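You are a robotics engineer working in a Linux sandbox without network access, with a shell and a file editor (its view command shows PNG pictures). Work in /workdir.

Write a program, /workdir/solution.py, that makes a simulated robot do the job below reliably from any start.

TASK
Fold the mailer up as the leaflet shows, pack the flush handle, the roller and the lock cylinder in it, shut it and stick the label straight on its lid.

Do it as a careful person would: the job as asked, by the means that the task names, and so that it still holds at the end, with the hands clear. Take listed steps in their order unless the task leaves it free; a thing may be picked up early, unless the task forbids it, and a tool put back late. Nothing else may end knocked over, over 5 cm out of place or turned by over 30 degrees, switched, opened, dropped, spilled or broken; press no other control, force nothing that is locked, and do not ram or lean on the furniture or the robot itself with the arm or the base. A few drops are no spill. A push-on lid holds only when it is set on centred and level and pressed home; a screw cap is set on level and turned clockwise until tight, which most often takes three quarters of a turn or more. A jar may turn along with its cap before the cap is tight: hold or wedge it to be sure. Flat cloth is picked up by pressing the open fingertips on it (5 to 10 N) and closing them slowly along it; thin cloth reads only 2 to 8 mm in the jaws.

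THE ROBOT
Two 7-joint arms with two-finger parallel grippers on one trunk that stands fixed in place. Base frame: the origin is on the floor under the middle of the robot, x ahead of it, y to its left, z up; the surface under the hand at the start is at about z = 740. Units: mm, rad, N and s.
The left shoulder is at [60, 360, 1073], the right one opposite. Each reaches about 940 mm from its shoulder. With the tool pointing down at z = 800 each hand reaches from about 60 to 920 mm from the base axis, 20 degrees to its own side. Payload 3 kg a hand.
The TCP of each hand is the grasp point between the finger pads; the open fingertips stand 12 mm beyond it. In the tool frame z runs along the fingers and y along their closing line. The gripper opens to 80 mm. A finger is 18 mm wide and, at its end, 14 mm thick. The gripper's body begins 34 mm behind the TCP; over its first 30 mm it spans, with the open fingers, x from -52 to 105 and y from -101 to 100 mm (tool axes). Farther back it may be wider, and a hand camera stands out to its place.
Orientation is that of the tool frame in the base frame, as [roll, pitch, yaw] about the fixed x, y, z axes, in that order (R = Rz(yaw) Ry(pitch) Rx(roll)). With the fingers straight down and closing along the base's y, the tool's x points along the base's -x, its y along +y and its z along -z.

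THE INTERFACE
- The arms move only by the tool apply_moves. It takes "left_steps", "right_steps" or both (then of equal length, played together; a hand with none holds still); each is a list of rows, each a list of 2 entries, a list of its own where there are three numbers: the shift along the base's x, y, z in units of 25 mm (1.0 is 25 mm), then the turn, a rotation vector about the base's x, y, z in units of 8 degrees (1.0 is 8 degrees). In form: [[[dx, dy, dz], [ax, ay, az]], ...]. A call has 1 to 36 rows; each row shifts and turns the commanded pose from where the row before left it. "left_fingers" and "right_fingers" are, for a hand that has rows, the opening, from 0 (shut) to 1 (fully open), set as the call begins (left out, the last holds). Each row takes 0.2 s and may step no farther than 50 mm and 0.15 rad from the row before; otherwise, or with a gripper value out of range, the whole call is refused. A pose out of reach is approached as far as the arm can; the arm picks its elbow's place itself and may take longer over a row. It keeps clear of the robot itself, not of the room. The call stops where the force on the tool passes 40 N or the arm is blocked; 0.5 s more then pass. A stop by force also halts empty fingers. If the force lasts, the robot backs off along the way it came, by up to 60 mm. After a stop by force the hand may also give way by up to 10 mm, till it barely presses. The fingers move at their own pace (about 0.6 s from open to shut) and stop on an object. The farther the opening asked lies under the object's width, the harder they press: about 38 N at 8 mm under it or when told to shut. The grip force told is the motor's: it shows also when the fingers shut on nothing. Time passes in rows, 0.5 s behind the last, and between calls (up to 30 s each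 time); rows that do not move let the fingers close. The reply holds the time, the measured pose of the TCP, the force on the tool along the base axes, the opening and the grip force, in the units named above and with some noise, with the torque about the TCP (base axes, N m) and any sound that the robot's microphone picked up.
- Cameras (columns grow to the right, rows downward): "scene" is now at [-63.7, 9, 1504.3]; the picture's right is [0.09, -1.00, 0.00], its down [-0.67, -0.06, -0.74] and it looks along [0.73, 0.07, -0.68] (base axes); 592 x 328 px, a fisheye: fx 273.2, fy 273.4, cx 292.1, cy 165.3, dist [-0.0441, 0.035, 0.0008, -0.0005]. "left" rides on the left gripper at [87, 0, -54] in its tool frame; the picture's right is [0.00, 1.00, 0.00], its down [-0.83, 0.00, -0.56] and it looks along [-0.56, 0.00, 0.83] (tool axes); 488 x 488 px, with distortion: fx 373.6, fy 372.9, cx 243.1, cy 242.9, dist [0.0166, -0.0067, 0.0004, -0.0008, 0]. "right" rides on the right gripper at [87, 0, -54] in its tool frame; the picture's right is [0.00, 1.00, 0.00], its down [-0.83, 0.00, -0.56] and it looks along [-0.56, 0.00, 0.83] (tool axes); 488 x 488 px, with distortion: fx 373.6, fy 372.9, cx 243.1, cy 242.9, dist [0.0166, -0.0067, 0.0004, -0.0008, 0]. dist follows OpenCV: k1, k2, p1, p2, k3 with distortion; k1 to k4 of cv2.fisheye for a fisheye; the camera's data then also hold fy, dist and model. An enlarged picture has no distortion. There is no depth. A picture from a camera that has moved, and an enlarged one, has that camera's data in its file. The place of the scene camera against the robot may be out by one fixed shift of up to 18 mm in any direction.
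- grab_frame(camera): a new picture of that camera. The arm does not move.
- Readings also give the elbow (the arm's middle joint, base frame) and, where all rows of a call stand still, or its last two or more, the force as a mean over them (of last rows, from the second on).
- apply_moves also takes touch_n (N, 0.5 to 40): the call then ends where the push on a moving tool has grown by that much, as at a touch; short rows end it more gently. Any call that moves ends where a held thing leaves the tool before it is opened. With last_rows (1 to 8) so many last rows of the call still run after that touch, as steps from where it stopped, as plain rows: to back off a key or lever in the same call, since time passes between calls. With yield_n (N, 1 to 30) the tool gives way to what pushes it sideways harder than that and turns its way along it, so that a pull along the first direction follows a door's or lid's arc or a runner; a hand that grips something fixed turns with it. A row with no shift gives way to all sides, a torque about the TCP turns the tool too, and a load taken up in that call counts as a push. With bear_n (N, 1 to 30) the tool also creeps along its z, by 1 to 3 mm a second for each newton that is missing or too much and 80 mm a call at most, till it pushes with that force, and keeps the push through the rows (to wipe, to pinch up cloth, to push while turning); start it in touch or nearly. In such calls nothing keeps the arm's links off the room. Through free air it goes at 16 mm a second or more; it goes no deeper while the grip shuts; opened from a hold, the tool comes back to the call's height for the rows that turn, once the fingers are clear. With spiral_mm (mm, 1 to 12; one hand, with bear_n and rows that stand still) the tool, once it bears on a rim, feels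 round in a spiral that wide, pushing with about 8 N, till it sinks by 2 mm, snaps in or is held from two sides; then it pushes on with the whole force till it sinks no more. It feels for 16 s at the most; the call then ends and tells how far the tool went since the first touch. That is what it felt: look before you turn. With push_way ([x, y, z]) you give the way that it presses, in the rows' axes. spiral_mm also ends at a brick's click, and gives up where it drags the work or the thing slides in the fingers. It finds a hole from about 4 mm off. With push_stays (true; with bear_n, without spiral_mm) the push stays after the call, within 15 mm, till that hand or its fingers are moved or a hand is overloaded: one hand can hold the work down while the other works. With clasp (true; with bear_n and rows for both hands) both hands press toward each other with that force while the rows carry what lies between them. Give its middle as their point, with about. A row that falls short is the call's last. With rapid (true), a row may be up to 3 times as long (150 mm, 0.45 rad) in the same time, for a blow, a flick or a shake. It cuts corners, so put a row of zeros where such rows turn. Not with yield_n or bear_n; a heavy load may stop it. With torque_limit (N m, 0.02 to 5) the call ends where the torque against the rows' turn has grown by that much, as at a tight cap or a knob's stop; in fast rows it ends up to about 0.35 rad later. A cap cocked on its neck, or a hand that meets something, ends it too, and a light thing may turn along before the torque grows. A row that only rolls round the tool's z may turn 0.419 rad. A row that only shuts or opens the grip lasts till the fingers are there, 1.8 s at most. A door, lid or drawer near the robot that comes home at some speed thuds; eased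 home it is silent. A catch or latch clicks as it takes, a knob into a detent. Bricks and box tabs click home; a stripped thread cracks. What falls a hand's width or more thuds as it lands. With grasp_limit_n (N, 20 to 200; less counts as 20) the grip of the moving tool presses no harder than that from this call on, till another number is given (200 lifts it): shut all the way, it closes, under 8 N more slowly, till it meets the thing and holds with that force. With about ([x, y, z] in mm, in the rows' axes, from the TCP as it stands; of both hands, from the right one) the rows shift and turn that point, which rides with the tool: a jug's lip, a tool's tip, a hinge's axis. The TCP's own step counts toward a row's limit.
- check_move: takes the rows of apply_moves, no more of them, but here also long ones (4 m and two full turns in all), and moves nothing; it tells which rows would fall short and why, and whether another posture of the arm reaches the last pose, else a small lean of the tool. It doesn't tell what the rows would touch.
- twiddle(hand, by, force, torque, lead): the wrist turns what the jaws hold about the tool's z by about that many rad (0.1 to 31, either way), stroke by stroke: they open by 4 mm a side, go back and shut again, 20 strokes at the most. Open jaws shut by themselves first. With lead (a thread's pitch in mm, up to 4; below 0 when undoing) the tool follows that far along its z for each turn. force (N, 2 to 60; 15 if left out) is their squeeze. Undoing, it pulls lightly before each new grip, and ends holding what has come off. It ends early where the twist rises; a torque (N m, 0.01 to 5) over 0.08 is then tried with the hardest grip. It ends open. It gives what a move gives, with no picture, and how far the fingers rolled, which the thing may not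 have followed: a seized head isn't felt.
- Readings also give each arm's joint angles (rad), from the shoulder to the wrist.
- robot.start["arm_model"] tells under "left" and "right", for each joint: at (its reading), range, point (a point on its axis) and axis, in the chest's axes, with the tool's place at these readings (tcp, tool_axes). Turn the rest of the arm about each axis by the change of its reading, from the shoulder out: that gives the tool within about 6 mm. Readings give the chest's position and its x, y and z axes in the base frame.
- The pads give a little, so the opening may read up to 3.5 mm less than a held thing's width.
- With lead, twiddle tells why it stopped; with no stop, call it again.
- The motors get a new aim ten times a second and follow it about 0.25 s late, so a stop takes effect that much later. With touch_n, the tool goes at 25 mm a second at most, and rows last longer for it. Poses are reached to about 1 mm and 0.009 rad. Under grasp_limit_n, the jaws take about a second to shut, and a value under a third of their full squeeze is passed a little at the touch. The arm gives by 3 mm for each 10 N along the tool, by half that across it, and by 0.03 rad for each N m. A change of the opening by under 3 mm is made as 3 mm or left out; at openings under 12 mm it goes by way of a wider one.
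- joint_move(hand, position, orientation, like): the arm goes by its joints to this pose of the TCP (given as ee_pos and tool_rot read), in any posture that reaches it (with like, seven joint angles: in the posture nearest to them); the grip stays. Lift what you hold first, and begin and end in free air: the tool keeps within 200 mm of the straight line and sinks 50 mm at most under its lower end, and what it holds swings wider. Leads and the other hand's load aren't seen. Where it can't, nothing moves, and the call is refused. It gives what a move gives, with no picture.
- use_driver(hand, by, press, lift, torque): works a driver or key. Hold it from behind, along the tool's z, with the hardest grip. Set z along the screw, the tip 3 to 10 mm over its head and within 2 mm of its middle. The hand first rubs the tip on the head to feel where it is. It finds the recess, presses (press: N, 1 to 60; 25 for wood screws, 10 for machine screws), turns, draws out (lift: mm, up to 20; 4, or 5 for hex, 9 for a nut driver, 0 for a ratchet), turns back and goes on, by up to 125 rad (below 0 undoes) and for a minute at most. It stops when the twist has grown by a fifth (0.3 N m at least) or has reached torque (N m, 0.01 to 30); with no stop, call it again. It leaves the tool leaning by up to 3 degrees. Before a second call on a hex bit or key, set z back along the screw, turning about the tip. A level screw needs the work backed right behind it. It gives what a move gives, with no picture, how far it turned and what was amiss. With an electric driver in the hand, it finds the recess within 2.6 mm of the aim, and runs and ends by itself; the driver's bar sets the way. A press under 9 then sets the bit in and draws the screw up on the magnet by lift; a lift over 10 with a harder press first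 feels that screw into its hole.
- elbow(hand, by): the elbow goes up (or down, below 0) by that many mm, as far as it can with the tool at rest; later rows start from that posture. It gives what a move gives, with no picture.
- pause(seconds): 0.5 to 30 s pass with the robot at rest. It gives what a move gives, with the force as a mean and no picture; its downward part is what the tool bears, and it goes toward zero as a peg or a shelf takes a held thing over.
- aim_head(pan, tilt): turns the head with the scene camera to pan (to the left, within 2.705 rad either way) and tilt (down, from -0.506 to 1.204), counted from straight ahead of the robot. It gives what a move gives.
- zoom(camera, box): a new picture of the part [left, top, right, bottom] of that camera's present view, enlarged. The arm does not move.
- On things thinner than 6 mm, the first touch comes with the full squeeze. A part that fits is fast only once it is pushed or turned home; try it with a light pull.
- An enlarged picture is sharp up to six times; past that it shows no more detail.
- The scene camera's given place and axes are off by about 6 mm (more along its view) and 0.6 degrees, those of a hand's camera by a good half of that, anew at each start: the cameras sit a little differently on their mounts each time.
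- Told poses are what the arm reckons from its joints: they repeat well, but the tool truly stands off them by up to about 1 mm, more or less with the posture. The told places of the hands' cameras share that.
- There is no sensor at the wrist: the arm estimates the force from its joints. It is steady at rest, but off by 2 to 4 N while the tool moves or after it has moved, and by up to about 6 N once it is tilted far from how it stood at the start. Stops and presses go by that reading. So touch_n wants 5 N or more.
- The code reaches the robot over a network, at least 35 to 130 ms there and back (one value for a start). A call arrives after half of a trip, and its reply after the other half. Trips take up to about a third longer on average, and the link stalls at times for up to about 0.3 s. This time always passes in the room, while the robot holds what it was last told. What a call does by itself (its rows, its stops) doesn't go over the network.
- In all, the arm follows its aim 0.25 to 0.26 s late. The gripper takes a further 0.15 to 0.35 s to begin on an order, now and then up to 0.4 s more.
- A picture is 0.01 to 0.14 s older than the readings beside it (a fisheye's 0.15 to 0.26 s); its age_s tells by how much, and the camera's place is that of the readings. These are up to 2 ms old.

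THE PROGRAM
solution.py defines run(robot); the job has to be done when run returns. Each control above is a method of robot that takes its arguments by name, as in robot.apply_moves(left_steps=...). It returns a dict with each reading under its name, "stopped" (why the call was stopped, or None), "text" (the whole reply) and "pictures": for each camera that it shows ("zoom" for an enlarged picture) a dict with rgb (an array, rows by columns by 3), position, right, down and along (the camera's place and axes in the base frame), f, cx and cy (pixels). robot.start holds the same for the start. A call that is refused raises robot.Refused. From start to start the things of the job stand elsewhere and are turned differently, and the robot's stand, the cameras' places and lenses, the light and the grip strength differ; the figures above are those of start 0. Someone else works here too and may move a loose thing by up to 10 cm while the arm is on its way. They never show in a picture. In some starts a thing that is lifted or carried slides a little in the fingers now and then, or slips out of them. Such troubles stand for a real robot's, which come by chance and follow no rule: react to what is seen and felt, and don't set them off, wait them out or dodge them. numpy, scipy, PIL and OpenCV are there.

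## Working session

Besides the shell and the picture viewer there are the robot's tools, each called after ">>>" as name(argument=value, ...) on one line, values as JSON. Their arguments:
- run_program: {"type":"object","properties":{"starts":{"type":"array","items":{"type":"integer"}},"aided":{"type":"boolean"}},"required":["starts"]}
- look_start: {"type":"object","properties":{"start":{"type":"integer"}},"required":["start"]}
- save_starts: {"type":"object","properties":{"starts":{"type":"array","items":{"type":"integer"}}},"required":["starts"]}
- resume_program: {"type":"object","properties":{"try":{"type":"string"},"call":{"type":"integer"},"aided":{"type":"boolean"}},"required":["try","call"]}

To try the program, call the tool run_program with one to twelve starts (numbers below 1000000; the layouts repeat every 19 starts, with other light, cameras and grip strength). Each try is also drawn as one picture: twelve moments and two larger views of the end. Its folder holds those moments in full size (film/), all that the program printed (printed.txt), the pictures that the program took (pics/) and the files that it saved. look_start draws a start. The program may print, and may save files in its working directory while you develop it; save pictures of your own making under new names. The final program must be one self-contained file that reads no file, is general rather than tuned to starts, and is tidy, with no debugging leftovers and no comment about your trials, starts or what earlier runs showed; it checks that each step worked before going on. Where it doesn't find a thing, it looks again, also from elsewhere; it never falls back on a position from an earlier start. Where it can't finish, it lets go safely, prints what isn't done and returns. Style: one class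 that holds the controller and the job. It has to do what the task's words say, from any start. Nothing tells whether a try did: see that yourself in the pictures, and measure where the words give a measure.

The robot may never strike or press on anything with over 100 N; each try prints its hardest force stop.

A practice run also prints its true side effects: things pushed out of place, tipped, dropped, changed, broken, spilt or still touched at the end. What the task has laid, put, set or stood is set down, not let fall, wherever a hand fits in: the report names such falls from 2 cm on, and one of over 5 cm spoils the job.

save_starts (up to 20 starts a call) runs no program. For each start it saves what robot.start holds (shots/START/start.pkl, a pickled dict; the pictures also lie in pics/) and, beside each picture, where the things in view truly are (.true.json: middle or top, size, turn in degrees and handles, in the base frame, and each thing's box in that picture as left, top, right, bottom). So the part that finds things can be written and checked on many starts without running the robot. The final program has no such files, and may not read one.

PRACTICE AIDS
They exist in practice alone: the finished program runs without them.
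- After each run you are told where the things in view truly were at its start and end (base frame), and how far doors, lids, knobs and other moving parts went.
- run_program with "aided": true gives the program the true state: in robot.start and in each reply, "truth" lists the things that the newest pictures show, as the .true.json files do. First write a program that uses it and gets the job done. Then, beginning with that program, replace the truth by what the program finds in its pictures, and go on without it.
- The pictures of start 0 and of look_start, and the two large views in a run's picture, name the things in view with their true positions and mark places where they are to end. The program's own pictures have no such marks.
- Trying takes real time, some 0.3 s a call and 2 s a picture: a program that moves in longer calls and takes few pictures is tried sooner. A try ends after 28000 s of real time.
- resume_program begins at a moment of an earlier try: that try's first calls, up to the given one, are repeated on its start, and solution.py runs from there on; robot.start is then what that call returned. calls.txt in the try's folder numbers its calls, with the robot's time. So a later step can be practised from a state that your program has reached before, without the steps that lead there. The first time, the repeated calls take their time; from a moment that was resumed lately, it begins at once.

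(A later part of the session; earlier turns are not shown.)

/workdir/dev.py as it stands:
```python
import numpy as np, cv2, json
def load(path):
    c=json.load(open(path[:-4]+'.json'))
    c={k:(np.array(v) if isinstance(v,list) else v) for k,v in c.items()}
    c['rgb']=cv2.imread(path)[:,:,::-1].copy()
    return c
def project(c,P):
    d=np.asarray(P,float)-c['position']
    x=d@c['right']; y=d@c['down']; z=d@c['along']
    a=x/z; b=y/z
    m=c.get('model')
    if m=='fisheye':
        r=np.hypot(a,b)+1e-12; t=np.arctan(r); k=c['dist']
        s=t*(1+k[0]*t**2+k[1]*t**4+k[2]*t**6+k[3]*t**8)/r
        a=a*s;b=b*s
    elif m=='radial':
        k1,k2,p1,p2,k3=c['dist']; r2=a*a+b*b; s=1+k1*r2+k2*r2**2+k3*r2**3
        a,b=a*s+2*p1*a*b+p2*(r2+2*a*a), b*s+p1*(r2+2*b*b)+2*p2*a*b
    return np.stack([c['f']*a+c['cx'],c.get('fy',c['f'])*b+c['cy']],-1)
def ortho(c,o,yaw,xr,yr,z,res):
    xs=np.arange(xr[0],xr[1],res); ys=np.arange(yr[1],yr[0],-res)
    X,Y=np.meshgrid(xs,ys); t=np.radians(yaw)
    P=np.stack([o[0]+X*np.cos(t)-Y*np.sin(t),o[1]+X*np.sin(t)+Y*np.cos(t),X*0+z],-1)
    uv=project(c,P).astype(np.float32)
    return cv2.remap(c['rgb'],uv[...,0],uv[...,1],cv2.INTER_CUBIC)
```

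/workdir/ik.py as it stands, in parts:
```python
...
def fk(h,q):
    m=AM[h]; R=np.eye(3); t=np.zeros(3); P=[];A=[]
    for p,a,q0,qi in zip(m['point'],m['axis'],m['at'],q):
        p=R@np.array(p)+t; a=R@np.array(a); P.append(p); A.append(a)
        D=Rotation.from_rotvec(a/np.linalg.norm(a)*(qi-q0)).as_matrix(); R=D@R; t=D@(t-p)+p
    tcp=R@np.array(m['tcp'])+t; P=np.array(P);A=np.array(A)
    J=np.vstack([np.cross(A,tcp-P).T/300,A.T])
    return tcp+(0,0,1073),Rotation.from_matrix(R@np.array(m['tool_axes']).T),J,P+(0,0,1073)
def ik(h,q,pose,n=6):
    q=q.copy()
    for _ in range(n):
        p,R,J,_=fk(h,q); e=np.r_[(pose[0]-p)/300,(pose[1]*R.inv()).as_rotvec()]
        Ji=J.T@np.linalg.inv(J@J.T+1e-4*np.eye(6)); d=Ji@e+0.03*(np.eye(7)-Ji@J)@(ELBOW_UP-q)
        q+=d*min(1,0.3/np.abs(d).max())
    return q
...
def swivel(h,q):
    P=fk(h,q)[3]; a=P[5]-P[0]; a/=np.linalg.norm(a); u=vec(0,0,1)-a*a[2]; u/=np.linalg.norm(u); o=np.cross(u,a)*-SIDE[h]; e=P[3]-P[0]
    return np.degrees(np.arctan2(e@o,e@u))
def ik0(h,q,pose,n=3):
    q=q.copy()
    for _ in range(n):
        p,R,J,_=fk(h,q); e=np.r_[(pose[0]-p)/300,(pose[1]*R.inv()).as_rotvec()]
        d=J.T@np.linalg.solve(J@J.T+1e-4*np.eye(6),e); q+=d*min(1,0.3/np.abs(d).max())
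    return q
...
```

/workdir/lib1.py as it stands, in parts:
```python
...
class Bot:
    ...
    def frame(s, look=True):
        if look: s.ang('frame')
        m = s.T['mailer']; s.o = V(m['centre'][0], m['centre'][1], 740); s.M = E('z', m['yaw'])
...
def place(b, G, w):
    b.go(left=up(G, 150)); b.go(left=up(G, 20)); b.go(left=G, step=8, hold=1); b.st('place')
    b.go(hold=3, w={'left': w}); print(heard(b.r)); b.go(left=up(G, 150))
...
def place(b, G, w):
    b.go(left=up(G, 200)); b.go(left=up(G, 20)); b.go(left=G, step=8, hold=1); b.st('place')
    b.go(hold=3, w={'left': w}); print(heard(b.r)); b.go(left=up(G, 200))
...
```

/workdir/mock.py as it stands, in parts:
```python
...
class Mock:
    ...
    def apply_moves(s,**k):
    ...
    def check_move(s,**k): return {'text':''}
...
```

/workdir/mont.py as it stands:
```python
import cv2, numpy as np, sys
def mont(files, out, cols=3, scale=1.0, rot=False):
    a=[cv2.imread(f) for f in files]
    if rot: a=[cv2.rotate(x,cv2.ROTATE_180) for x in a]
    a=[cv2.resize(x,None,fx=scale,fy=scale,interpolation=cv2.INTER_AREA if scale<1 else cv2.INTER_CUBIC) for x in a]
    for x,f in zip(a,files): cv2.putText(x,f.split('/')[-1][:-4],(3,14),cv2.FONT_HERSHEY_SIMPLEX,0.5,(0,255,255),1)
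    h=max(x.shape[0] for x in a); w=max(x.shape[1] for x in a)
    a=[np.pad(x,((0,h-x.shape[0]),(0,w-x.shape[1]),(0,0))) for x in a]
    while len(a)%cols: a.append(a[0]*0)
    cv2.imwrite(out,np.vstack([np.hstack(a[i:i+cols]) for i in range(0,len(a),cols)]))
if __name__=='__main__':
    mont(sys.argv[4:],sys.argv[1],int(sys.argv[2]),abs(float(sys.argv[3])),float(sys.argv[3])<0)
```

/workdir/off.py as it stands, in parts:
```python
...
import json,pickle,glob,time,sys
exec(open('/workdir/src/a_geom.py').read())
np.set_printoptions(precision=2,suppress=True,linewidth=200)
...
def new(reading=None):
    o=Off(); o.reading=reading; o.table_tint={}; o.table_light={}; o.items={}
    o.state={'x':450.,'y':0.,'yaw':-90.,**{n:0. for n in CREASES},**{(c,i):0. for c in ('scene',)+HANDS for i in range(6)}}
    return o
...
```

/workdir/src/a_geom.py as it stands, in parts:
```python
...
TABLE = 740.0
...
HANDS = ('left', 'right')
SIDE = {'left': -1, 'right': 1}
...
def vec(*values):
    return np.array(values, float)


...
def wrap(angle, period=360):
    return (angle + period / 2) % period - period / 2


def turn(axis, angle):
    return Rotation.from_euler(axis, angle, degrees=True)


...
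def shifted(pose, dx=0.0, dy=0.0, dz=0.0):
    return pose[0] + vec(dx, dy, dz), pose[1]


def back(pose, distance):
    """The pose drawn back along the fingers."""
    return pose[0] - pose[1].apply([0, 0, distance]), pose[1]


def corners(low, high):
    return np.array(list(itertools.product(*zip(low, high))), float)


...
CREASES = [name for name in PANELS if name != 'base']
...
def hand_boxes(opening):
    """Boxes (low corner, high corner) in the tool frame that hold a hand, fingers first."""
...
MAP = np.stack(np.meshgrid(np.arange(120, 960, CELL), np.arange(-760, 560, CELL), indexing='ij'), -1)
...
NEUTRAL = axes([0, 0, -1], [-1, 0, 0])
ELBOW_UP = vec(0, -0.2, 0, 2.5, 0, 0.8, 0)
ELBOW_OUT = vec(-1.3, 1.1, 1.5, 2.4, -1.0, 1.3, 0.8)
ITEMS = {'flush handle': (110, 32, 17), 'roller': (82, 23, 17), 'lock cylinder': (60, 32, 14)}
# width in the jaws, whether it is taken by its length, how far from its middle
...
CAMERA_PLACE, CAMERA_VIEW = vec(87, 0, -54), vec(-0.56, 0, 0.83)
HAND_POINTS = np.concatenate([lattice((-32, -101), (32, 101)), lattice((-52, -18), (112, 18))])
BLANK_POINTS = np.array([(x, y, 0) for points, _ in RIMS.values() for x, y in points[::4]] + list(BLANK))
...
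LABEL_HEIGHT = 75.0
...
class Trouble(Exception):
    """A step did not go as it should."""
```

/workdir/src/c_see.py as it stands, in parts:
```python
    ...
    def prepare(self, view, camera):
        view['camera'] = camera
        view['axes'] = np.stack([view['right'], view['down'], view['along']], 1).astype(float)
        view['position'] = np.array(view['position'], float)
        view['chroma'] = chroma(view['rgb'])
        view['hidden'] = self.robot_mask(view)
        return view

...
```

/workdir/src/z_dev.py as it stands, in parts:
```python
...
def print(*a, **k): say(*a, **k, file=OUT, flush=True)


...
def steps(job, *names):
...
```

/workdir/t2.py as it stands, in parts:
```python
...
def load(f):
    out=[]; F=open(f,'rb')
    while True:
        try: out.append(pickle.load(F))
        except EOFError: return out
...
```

View /workdir/runs/087_start1/film.png

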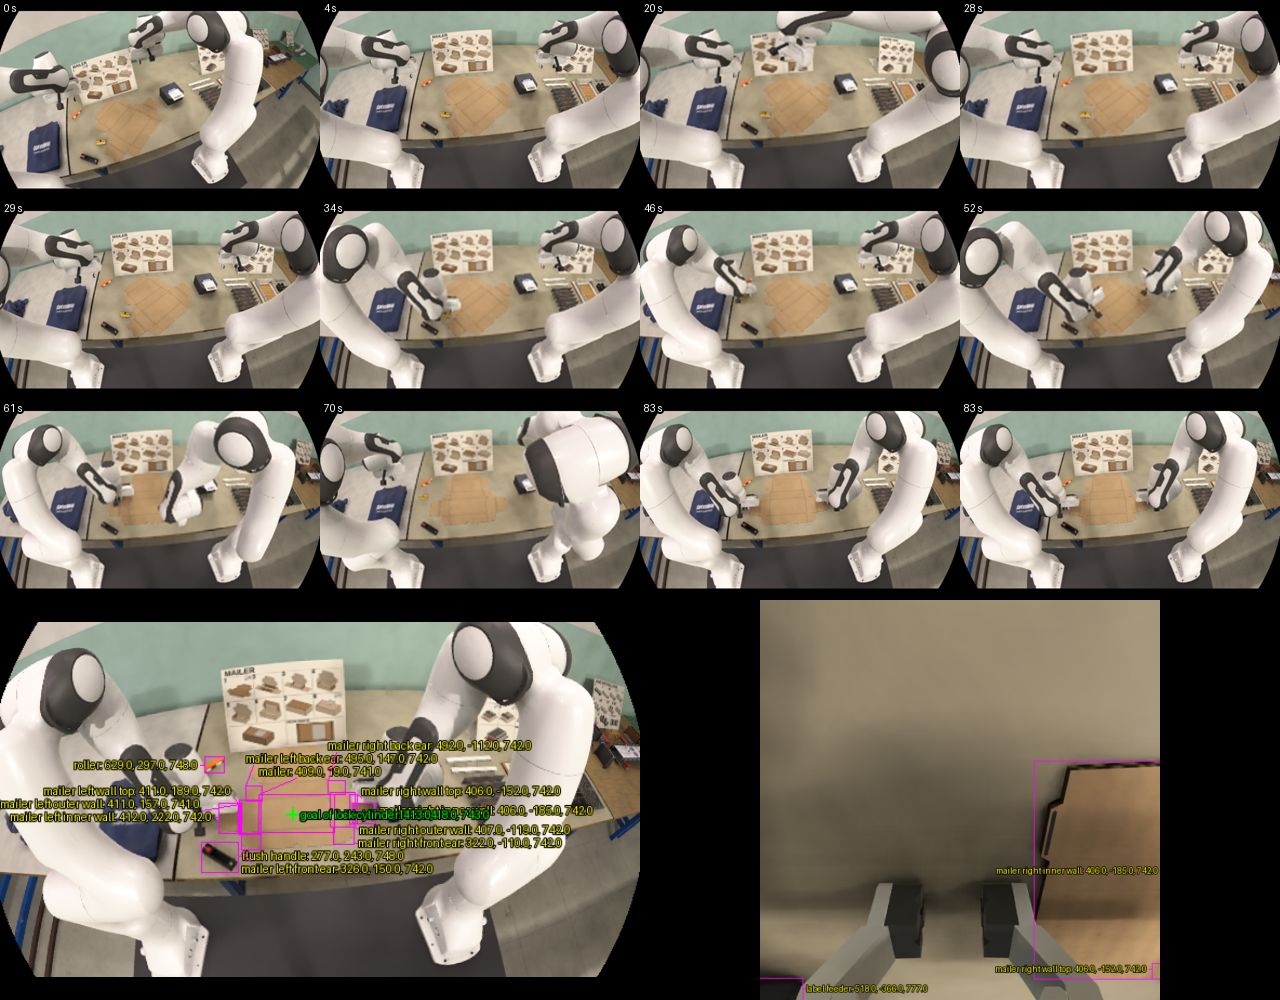

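```bash
cd /workdir && ls runs/087_start1/pics | tr '\n' ' '; cat > t3.py <<'E'
exec(open('/workdir/off.py').read())
import json
for s,ck in ((1,'raise_handles'),(0,'slide_blank')):
    d=pickle.load(open(f'/workdir/runs/087_start{s}/ck_{ck}.pkl','rb'))
    print(s,d['items'],d['edge'],d['work'])
    T=json.load(open(f'/workdir/shots/{s}/pics/000_scene.true.json'))['things']
    print([(t['name'],t.get('centre'),t.get('size')) for t in T if 'mailer' not in t['name']])
    seam=np.flatnonzero(d['table'].sum(0)>40)[-1]; print('seam',MAP[0,seam,1])
E
python3 t3.py; python3 mont.py v/a.png 2 2 runs/087_start1/film/11_83s.png runs/087_start0/film/11_82s.png
```

```text
000_left.json 000_left.png 000_right.json 000_right.png 000_scene.json 000_scene.png 003_scene.json 003_scene.png 005_left.json 005_left.png 008_left.json 008_left.png 012_right.json 012_right.png 014_right.json 014_right.png 017_zoom.json 017_zoom.png 018_zoom.json 018_zoom.png 019_zoom.json 019_zoom.png 020_scene.json 020_scene.png 024_left.json 024_left.png 027_left.json 027_left.png 038_left.json 038_left.png 039_zoom.json 039_zoom.png 053_zoom.json 053_zoom.png 058_scene.json 058_scene.png 1 {'flush handle': array([279.28, 240.11,  55.96]), 'roller': array([629.56, 299.1 , 125.71]), 'lock cylinder': array([507.23, 304.55,  90.2 ])} 228.0 [410.  20. -90.]
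[('flush handle', [277.0, 243.0, 748.0], [110.0, 32.0, 17.0]), ('roller', [629.0, 297.0, 748.0], [90.0, 31.0, 17.0]), ('lock cylinder', [359.0, 152.0, 747.0], [60.0, 32.0, 17.0]), ('label', [480.0, -371.0, 815.0], [76.0, 90.0, 0.0]), ('label feeder', [518.0, -366.0, 777.0], [120.0, 118.0, 75.0])]
seam 384.0
0 {'flush handle': array([588.33, 294.2 ,   0.17]), 'roller': array([313.14, 230.81,  57.21]), 'lock cylinder': array([266.85,  39.37,  88.64])} 228.0 [430. -20. -90.]
[('flush handle', [552.0, 188.0, 748.0], [110.0, 32.0, 17.0]), ('roller', [304.0, 232.0, 748.0], [90.0, 31.0, 17.0]), ('lock cylinder', [402.0, 248.0, 747.0], [60.0, 32.0, 17.0]), ('label', [359.0, -407.0, 815.0], [76.0, 90.0, 0.0])]
seam 380.0
```

View /workdir/v/a.png

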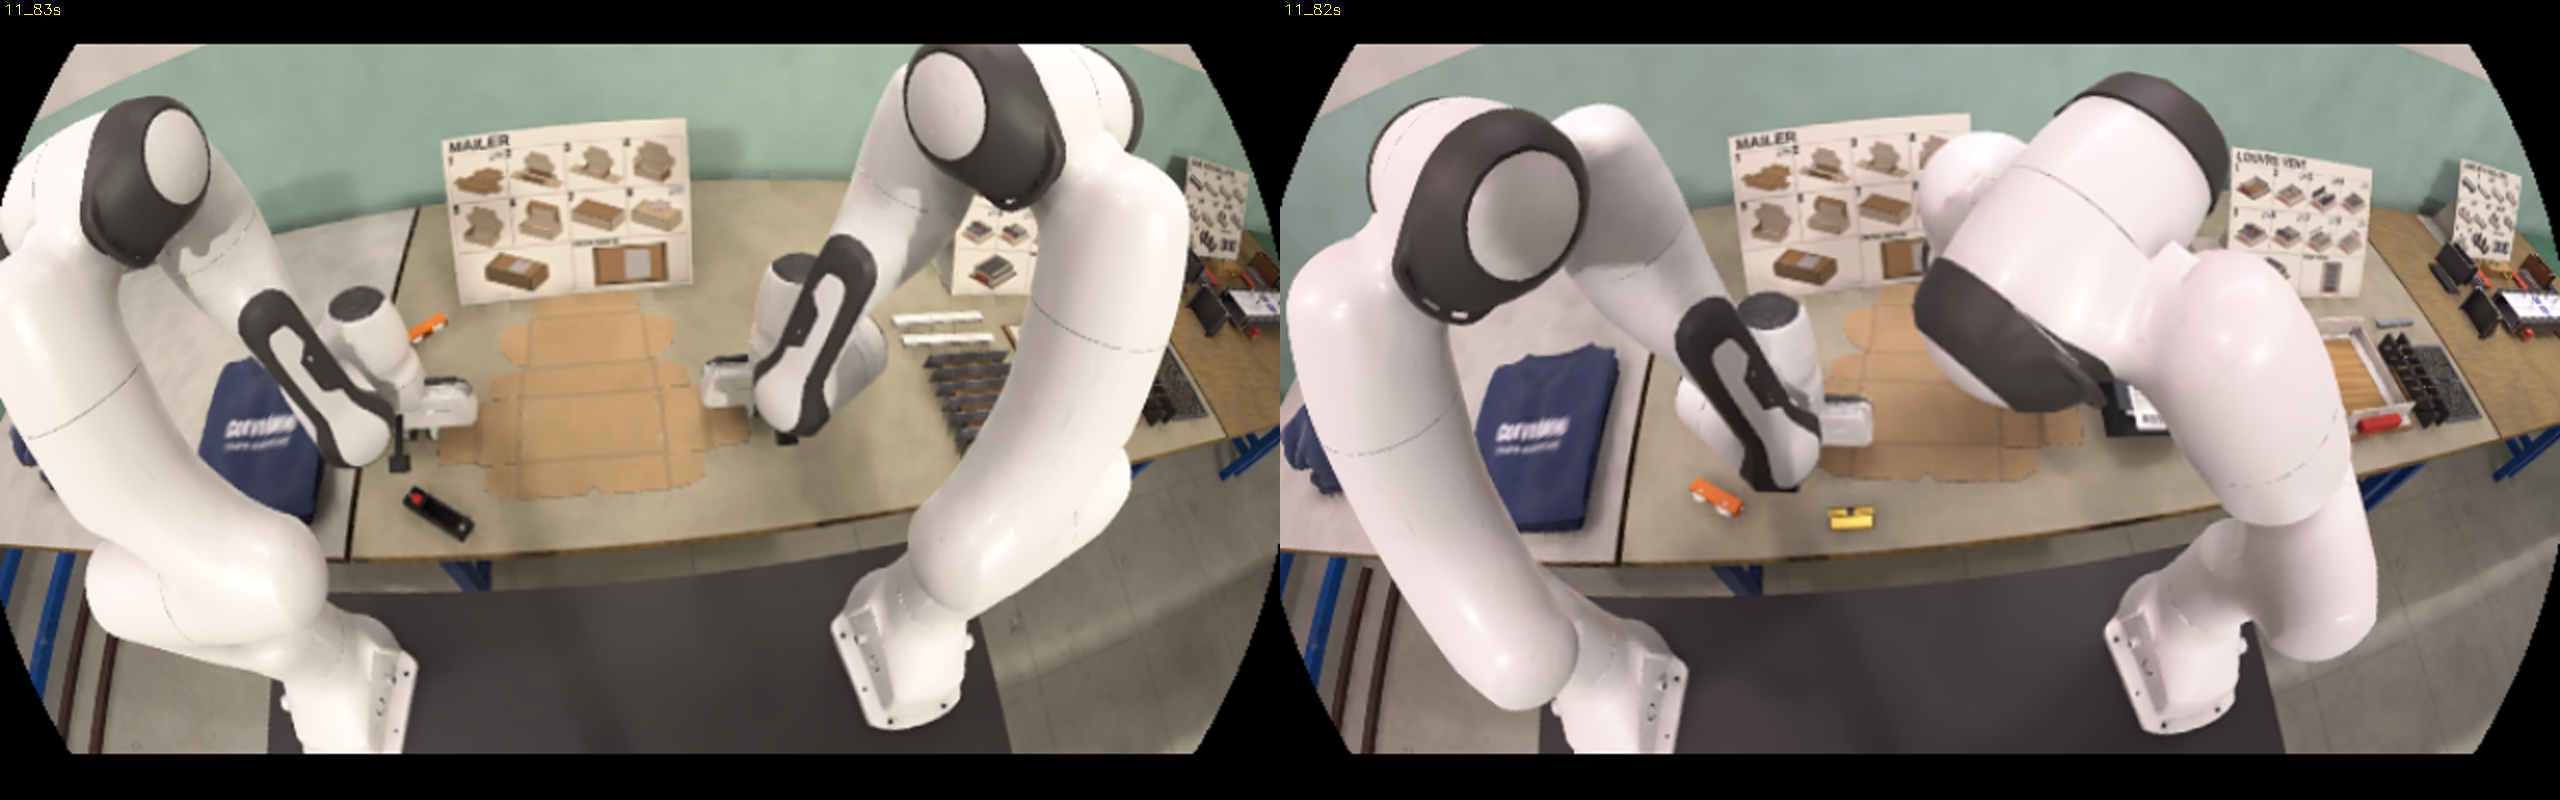

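```bash
cd /workdir && cp -r src src_v1 && cat > t3.py <<'E'
exec(open('/workdir/ik.py').read())
p0=(vec(480,400,970),NEUTRAL)
q=ik0('left',ELBOW_OUT.copy(),p0,30)
for sw in (75,55,35,20):
    for _ in range(300):
        e=sw-swivel('left',q)
        if abs(e)<0.3: break
        n=np.linalg.svd(fk('left',q)[2])[2][-1]; d=swivel('left',q+0.01*n)-swivel('left',q)
        q=ik0('left',q+n*np.clip(0.01*e/d,-0.05,0.05),p0,2)
    print(sw,q,fk('left',q)[3][3].round(),np.linalg.svd(fk('left',q)[2])[1][-1].round(2), fk('right',q)[0].round())
st=pickle.load(open('/workdir/shots/3/start.pkl','rb')); print([k for k in st]); print(st['chest position'],st['chest axes'], st['arm_model'].keys()); print(st['arm_model']['left'])
E
python3 t3.py
```

```text
75 [-1.76  1.28  1.81  2.5  -1.21  1.48  0.75] [  82.  667. 1183.] 0.55 [ 480. -400.  970.]
55 [-1.86  0.95  1.82  2.52 -1.01  1.2   0.63] [  66.  618. 1274.] 0.5 [ 480. -400.  970.]
35 [-2.01  0.63  1.91  2.56 -0.74  0.97  0.45] [  61.  540. 1345.] 0.4 [ 480. -400.  970.]
20 [-2.25  0.4   2.14  2.59 -0.46  0.83  0.25] [  62.  467. 1381.] 0.35 [ 480. -400.  970.]
['stopped', 'text', 'time', 'left_ee_pos', 'left_tool_rot', 'left_force', 'left_torque', 'left_opening', 'left_finger_force', 'left_joint angles', 'left_elbow', 'right_ee_pos', 'right_tool_rot', 'right_force', 'right_torque', 'right_opening', 'right_finger_force', 'right_joint angles', 'right_elbow', 'chest position', 'chest axes', 'head pan, tilt', 'pictures', 'arm_model']
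[-0.0, -0.0, 1073.1] [[1.0, 0.0, 0.0], [0.0, 1.0, 0.0], [0.0, 0.0, 1.0]] dict_keys(['left', 'right'])
{'at': [0.13195, -0.02932, 0.04381, 2.06926, 0.00087, 1.10235, 0.17541], 'range': [[-2.86234, 2.86234], [-1.72788, 1.72788], [-2.86234, 2.86234], [0.10472, 3.03687], [-2.86234, 2.86234], [-0.57596, 3.12414], [-3.64774, 2.07694]], 'point': [[60.0, 360.0, 0.0], [60.0, 360.0, 0.0], [50.8, 361.2, 315.9], [132.0, 346.8, 318.3], [506.0, 280.6, 218.3], [506.0, 280.6, 218.3], [592.6, 265.3, 111.2]], 'axis': [[0.0, 0.0, -1.0], [0.1315, 0.9913, 0.0], [0.0291, -0.0039, -0.9996], [0.1747, 0.9846, 0.0013], [-0.8784, 0.1553, 0.4521], [0.1743, 0.9847, 0.0005], [0.0006, -0.0006, 1.0]], 'slides': [False, False, False, False, False, False, False], 'tcp': [592.5, 265.4, 11.2], 'tool_axes': [[-1.0, -0.0002, 0.0006], [-0.0002, 1.0, 0.0006], [-0.0006, 0.0006, -1.0]]}
```

```bash
cd /workdir && python3 - <<'E'
s=open('src/a_geom.py').read()
s=s.replace('''def corners(low, high):''','''def stride(start, end, step, spin):
    """How many steps of at most step mm and spin rad lead from one pose to another."""
    return int(np.ceil(max(1, np.linalg.norm(end[0] - start[0]) / step,
                           (end[1] * start[1].inv()).magnitude() / spin)))


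def between(start, end, count):
    """Evenly spaced poses after one pose, up to another."""
    twist = (end[1] * start[1].inv()).as_rotvec()
    return [(start[0] + (end[0] - start[0]) * share, Rotation.from_rotvec(twist * share) * start[1])
            for share in np.arange(1, count + 1) / count]


def listed(path):
    return path if isinstance(path, list) else [path]


def corners(low, high):''')
s=s.replace('''ELBOW_UP = vec(0, -0.2, 0, 2.5, 0, 0.8, 0)
ELBOW_OUT = vec(-1.3, 1.1, 1.5, 2.4, -1.0, 1.3, 0.8)
''','''# joint angles of a parked arm: with the elbow up, and swung out by 55, 75 and 35 degrees
POSTURES = (vec(0, -0.2, 0, 2.6, 0, 0.8, 0), vec(-1.86, 0.95, 1.82, 2.52, -1.01, 1.2, 0.63),
            vec(-1.76, 1.28, 1.81, 2.5, -1.21, 1.48, 0.75), vec(-2.01, 0.63, 1.91, 2.56, -0.74, 0.97, 0.45))
''')
s=s.replace('''HAND_POINTS =''','''HAND_HULL = np.concatenate([corners(*box) for box in hand_boxes(80)])
HAND_POINTS =''')
open('src/a_geom.py','w').write(s)
E
cat > src/b_ctl.py <<'E'
class MailerJob:
    """The controller and the job."""

    def __init__(self, robot):
        self.robot = robot
        self.reading = robot.start
        self.arms = robot.start['arm_model']
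        self.chest = vec(*robot.start['chest position'])
        self.aim = {hand: self.measured(hand) for hand in HANDS}
        self.state = {'x': 480.0, 'y': -50.0, 'yaw': -90.0, **dict.fromkeys(CREASES, 0.0),
                      **{(camera, i): 0.0 for camera in ('scene', *HANDS) for i in range(6)}}
        self.table_tint = {}
        self.table_light = {}
        self.items = {}
        self.clicks = 0
        self.overview = None
        self.work_in(0, 0, -90)

    # ---- frames and readings

    def work_in(self, x, y, yaw):
        """Give poses in the frame of a thing that stands at this place on the table."""
        self.origin, self.heading = vec(x, y, TABLE), turn('z', yaw)

    def work_on_mailer(self):
        self.work_in(*self.mailer_place())

    def mailer_place(self):
        return vec(self.state['x'], self.state['y'], self.state['yaw'])

    def to_base(self, pose):
        return self.origin + self.heading.apply(pose[0]), self.heading * pose[1]

    def to_work(self, pose):
        return self.heading.inv().apply(pose[0] - self.origin), self.heading.inv() * pose[1]

    def measured(self, hand):
        return (np.array(self.reading[hand + '_ee_pos'], float),
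                Rotation.from_euler('xyz', self.reading[hand + '_tool_rot']))

    def now(self, hand):
        return self.to_work(self.aim[hand])

    def opening(self, hand):
        return self.reading[hand + '_opening']

    def take(self, reading):
        self.reading = reading
        self.clicks += sum(line.count('click') for line in reading['text'].splitlines() if 'heard' in line)

    def settle(self, *hands):
        """Take a hand's aim from where it is, after a stop or so that no error adds up."""
        for hand in hands:
            self.aim[hand] = self.measured(hand)

    # ---- the arms' postures

    def arm_pose(self, hand, joints):
        """For some joint angles: the TCP's place and axes, its rates by joint, and the elbow's place."""
        arm = self.arms[hand]
        rot, shift, points, ways = np.eye(3), np.zeros(3), [], []
        for point, axis, angle in zip(arm['point'], arm['axis'], joints - arm['at']):
            points.append(rot @ point + shift)
            ways.append(rot @ axis)
            swing = cv2.Rodrigues(ways[-1] * angle)[0]
            rot, shift = swing @ rot, swing @ (shift - points[-1]) + points[-1]
        tcp = rot @ arm['tcp'] + shift
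        rates = np.hstack([np.cross(ways, tcp - points) / 300, ways]).T
        return tcp + self.chest, rot @ np.transpose(arm['tool_axes']), rates, points[3]

    def follow(self, hand, joints, poses):
        """Lead an arm's model through poses of the base frame by the least motion of its joints.

        Returns the last joint angles and the arm's ease, which is under 1 if it comes near a
        joint's end, a singular posture or the trunk.
        """
        low, high = np.transpose(self.arms[hand]['range'])
        ease = 1.0
        for position, rot in poses:
            for _ in range(2):
                tcp, tool, rates, elbow = self.arm_pose(hand, joints)
                error = np.r_[(position - tcp) / 300, cv2.Rodrigues(rot.as_matrix() @ tool.T)[0].ravel()]
                joints = joints + rates.T @ np.linalg.solve(rates @ rates.T + 1e-3 * np.eye(6), error)
            ease = min(ease, np.minimum(joints - low, high - joints).min() / 0.12,
                       np.linalg.svd(rates, compute_uv=False)[-1] / 0.3, (-SIDE[hand] * elbow[1] - 150) / 80)
        return joints, ease

    def ease(self, hand, path, posture=None):
        """An arm's ease on its way to and along a path: as it stands, or once parked in a posture."""
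        start, joints = self.now(hand), vec(*self.reading[hand + '_joint angles'])
        if posture is not None:
            start, joints = self.parking(hand), self.parked_joints(hand, posture)
        way = [self.to_base(pose) for pose in (start, *self.route(start, path[0]), *path[1:])]
        return self.follow(hand, joints, [pose for ends in zip(way, way[1:])
                                          for pose in between(*ends, stride(*ends, 70, 0.25))])[1]

    def best_posture(self, hand, path):
        """The ease and the posture (None for the present one) that suit a path best."""
        best = self.ease(hand, path), None
        for posture in POSTURES:
            if best[0] > 0.95:
                break
            ease = self.ease(hand, path, posture)
            if ease > best[0] + 0.05:
                best = ease, posture
        return best

    def parking(self, hand):
        """A pose at the mailer's side, where a hand hides nothing."""
        out = max(400 - SIDE[hand] * self.state['y'], 400)
        return self.to_work((vec(480, -SIDE[hand] * out, TABLE + 240), NEUTRAL))

    def parked_joints(self, hand, posture):
        start = self.arm_pose(hand, posture)[0], NEUTRAL
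        return self.follow(hand, posture, between(start, self.to_base(self.parking(hand)), 5))[0]

    def park_in(self, hand, posture):
        """From free air, take an arm by its joints to its parking place."""
        position, rot = self.to_base(self.parking(hand))
        try:
            self.take(self.robot.joint_move(hand=hand, position=position.tolist(),
                                            orientation=rot.as_euler('xyz').tolist(),
                                            like=self.parked_joints(hand, posture).tolist()))
        except self.robot.Refused:
            pass
        self.settle(hand)

    # ---- moving

    def spread(self, paths, step, spin):
        """Both hands' paths in the base frame, equally long and cut into short steps."""
        paths = {hand: [self.to_base(pose) for pose in listed(path)] for hand, path in paths.items()}
        last, poses = dict(self.aim), {hand: [] for hand in HANDS}
        for i in range(max(map(len, paths.values()), default=1)):
            goal = {**last, **{hand: path[min(i, len(path) - 1)] for hand, path in paths.items()}}
            count = max(stride(last[hand], goal[hand], step, spin) for hand in HANDS)
            for hand in HANDS:
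                poses[hand] += between(last[hand], goal[hand], count)
            last = goal
        return poses

    def rows(self, poses):
        """The rows that lead both hands from their aims through poses of the base frame."""
        return {hand + '_steps': [[((after[0] - before[0]) / 25).tolist(),
                                   ((after[1] * before[1].inv()).as_rotvec(degrees=True) / 8).tolist()]
                                  for before, after in zip([self.aim[hand], *path], path)]
                for hand, path in poses.items()}

    def move(self, paths=None, jaws=None, step=45, spin=0.14, wait=0, strict=True, loose=False, **options):
        """Lead hands along paths (hand: a pose or a list of poses) with these jaw openings.

        wait adds still rows at the end. A move that is stopped or falls short raises
        Trouble, or returns False if it is not strict. In a loose move, card is meant to
        slide in the fingers, and that does not end it.
        """
        poses = self.spread(paths or {}, step, spin)
        fingers = {hand + '_fingers': width / 80 for hand, width in (jaws or {}).items()}
        for hand in HANDS:
            poses[hand] += poses[hand][-1:] * wait
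        while poses['left']:
            part, done = {hand: poses[hand][:36] for hand in HANDS}, 36
            self.take(self.robot.apply_moves(**self.rows(part), **fingers, **options))
            self.aim = {hand: part[hand][-1] for hand in HANDS}
            slip = re.search(r'row (\d+).*left the tool', self.reading['stopped'] or '')
            lag = max(np.linalg.norm(self.measured(hand)[0] - self.aim[hand][0]) for hand in HANDS)
            if slip and loose:
                self.settle(*HANDS)
                done = max(int(slip[1]) - 1, 1)
            elif self.reading['stopped'] or lag > 16 or 'out of reach' in self.reading['text']:
                self.settle(*HANDS)
                if strict:
                    raise Trouble(self.reading['stopped'] or 'a hand fell short of its way')
                return False
            poses, fingers = {hand: poses[hand][done:] for hand in HANDS}, {}
        return True

    def can_reach(self, paths):
        """Whether the robot itself finds no fault with going to and along some paths."""
        paths = {hand: self.route(self.now(hand), path[0]) + path[1:] for hand, path in paths.items()}
        reply = self.robot.check_move(**self.rows(self.spread(paths, 1e4, 1.5)))
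        return not any(reply.get(hand + ' hand would fall short') for hand in HANDS)

    def route(self, start, goal, height=None):
        """Up, across with all of the hand over a height, and down; the wrist never winds up."""
        if height is None:
            height = max(self.mailer_points()[:, 2].max() - TABLE, LABEL_HEIGHT) + 25
        ends = [self.to_base(start), self.to_base(goal)]
        rolls, leans = [], []
        for _, rot in ends:
            _, _, z, w = (rot * NEUTRAL.inv()).as_quat()
            rolls.append(wrap(2 * np.degrees(np.arctan2(z, w))))
            leans.append((rot * NEUTRAL.inv() * turn('z', -rolls[-1])).as_rotvec())
        poses = []
        for share in np.linspace(0, 1, 5):
            position, roll, lean = (a + (b - a) * share for a, b in ([p for p, _ in ends], rolls, leans))
            rot = Rotation.from_rotvec(lean) * turn('z', roll) * NEUTRAL
            lack = TABLE + height - (position + rot.apply(HAND_HULL))[:, 2].min()
            poses.append(self.to_work(shifted((position, rot), dz=max(lack, 0))))
        return poses + [goal]

    def suit(self, paths):
        """Give the arms postures in which they follow some paths with ease."""
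        for hand, path in paths.items():
            posture = self.best_posture(hand, listed(path))[1]
            if posture is not None:
                self.park(hand)
                self.park_in(hand, posture)

    def travel(self, paths, jaws=None):
        """Take hands through free air to the first poses of their paths."""
        self.suit(paths)
        self.move({hand: self.route(self.now(hand), listed(path)[0]) for hand, path in paths.items()}, jaws)
        self.settle(*paths)

    def park(self, *hands):
        routes = {hand: self.route(self.now(hand), self.parking(hand)) for hand in hands
                  if stride(self.now(hand), self.parking(hand), 25, 0.1) > 1}
        if routes and not self.move(routes, strict=False):
            for hand in routes:
                if self.reading['stopped'] or self.now(hand)[0][2] < 110:
                    raise Trouble('a hand cannot get clear')
                self.park_in(hand, POSTURES[0])
        self.settle(*hands)

    def let_go(self, hand, opening=30, distance=70):
        self.move(jaws={hand: opening}, wait=2, loose=True)
        self.move({hand: back(self.now(hand), distance)}, step=20, loose=True)
E
```

```text
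(no output)
```

```bash
cd /workdir && ls runs/*/look_*.pkl | sed 's/runs\///;s/look_//;s/.pkl//' | tr '\n' ' '; cat > lk.py <<'E'
exec(open('/workdir/off.py').read())
def getlook(f):
    d=pickle.load(open(f,'rb')); o=new(d['reading']); o.state=dict(d['before']); o.table_tint=d['tint']; o.table_light=d['light']
    v=o.prepare(dict(d['view']),'scene'); return o,v,d
E
cat > t3.py <<'E'
exec(open('/workdir/lk.py').read())
ims=[]
for f in ('087_start2/look_176','087_start2/look_205','087_start2/look_247','087_start2/look_380','087_start12/look_175','087_start2/look_161'):
    o,v,d=getlook(f'runs/{f}.pkl'); print(f,v['rgb'].shape,v['f'])
    o.state.update({k:x for k,x in d['true'].items() if k!='tilt'})
    im=np.zeros((420,640,3),np.uint8); a=v['rgb'][:,:,::-1]; s=min(420/a.shape[0],640/a.shape[1]); a=cv2.resize(a,None,fx=s,fy=s); im[:a.shape[0],:a.shape[1]]=a[:420,:640]; ims.append(im)
cv2.imwrite('v/a.png',np.vstack([np.hstack(ims[i:i+2]) for i in (0,2,4)]))
E
python3 t3.py
```

```text
073_start12/015 073_start12/048 073_start12/058 073_start8/015 073_start8/063 074_start8/063 074_start8/073 074_start8/083 074_start8/095 074_start8/105 076_start8/091 076_start8/103 076_start8/113 077_start8/099 077_start8/129 077_start8/141 077_start8/155 077_start8/171 081_start8/145 081_start8/159 081_start8/175 081_start8/188 081_start8/203 081_start8/217 081_start8/232 081_start8/242 081_start8/272 081_start8/305 083_start8/315 083_start8/323 083_start8/327 083_start8/338 083_start8/342 083_start8/360 083_start8/378 083_start8/395 083_start8/397 083_start8/411 084_start8/454 085_start8/436 085_start8/459 086_start8/437 087_start0/015 087_start0/054 087_start1/015 087_start1/033 087_start1/044 087_start12/015 087_start12/048 087_start12/059 087_start12/071 087_start12/085 087_start12/101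 087_start12/117 087_start12/131 087_start12/147 087_start12/160 087_start12/175 087_start12/189 087_start12/204 087_start2/015 087_start2/063 087_start2/073 087_start2/087 087_start2/103 087_start2/119 087_start2/133 087_start2/149 087_start2/161 087_start2/176 087_start2/190 087_start2/205 087_start2/215 087_start2/247 087_start2/277 087_start2/288 087_start2/296 087_start2/300 087_start2/311 087_start2/315 087_start2/332 087_start2/349 087_start2/366 087_start2/380 087_start2/390 087_start3/015 088_start12/147 087_start2/look_176 (592, 592, 3) 1151.5
087_start2/look_205 (592, 592, 3) 1115.2
087_start2/look_247 (592, 592, 3) 1211.3
087_start2/look_380 (592, 592, 3) 1629.4
087_start12/look_175 (592, 592, 3) 1105.2
087_start2/look_161 (592, 592, 3) 1151.5
```

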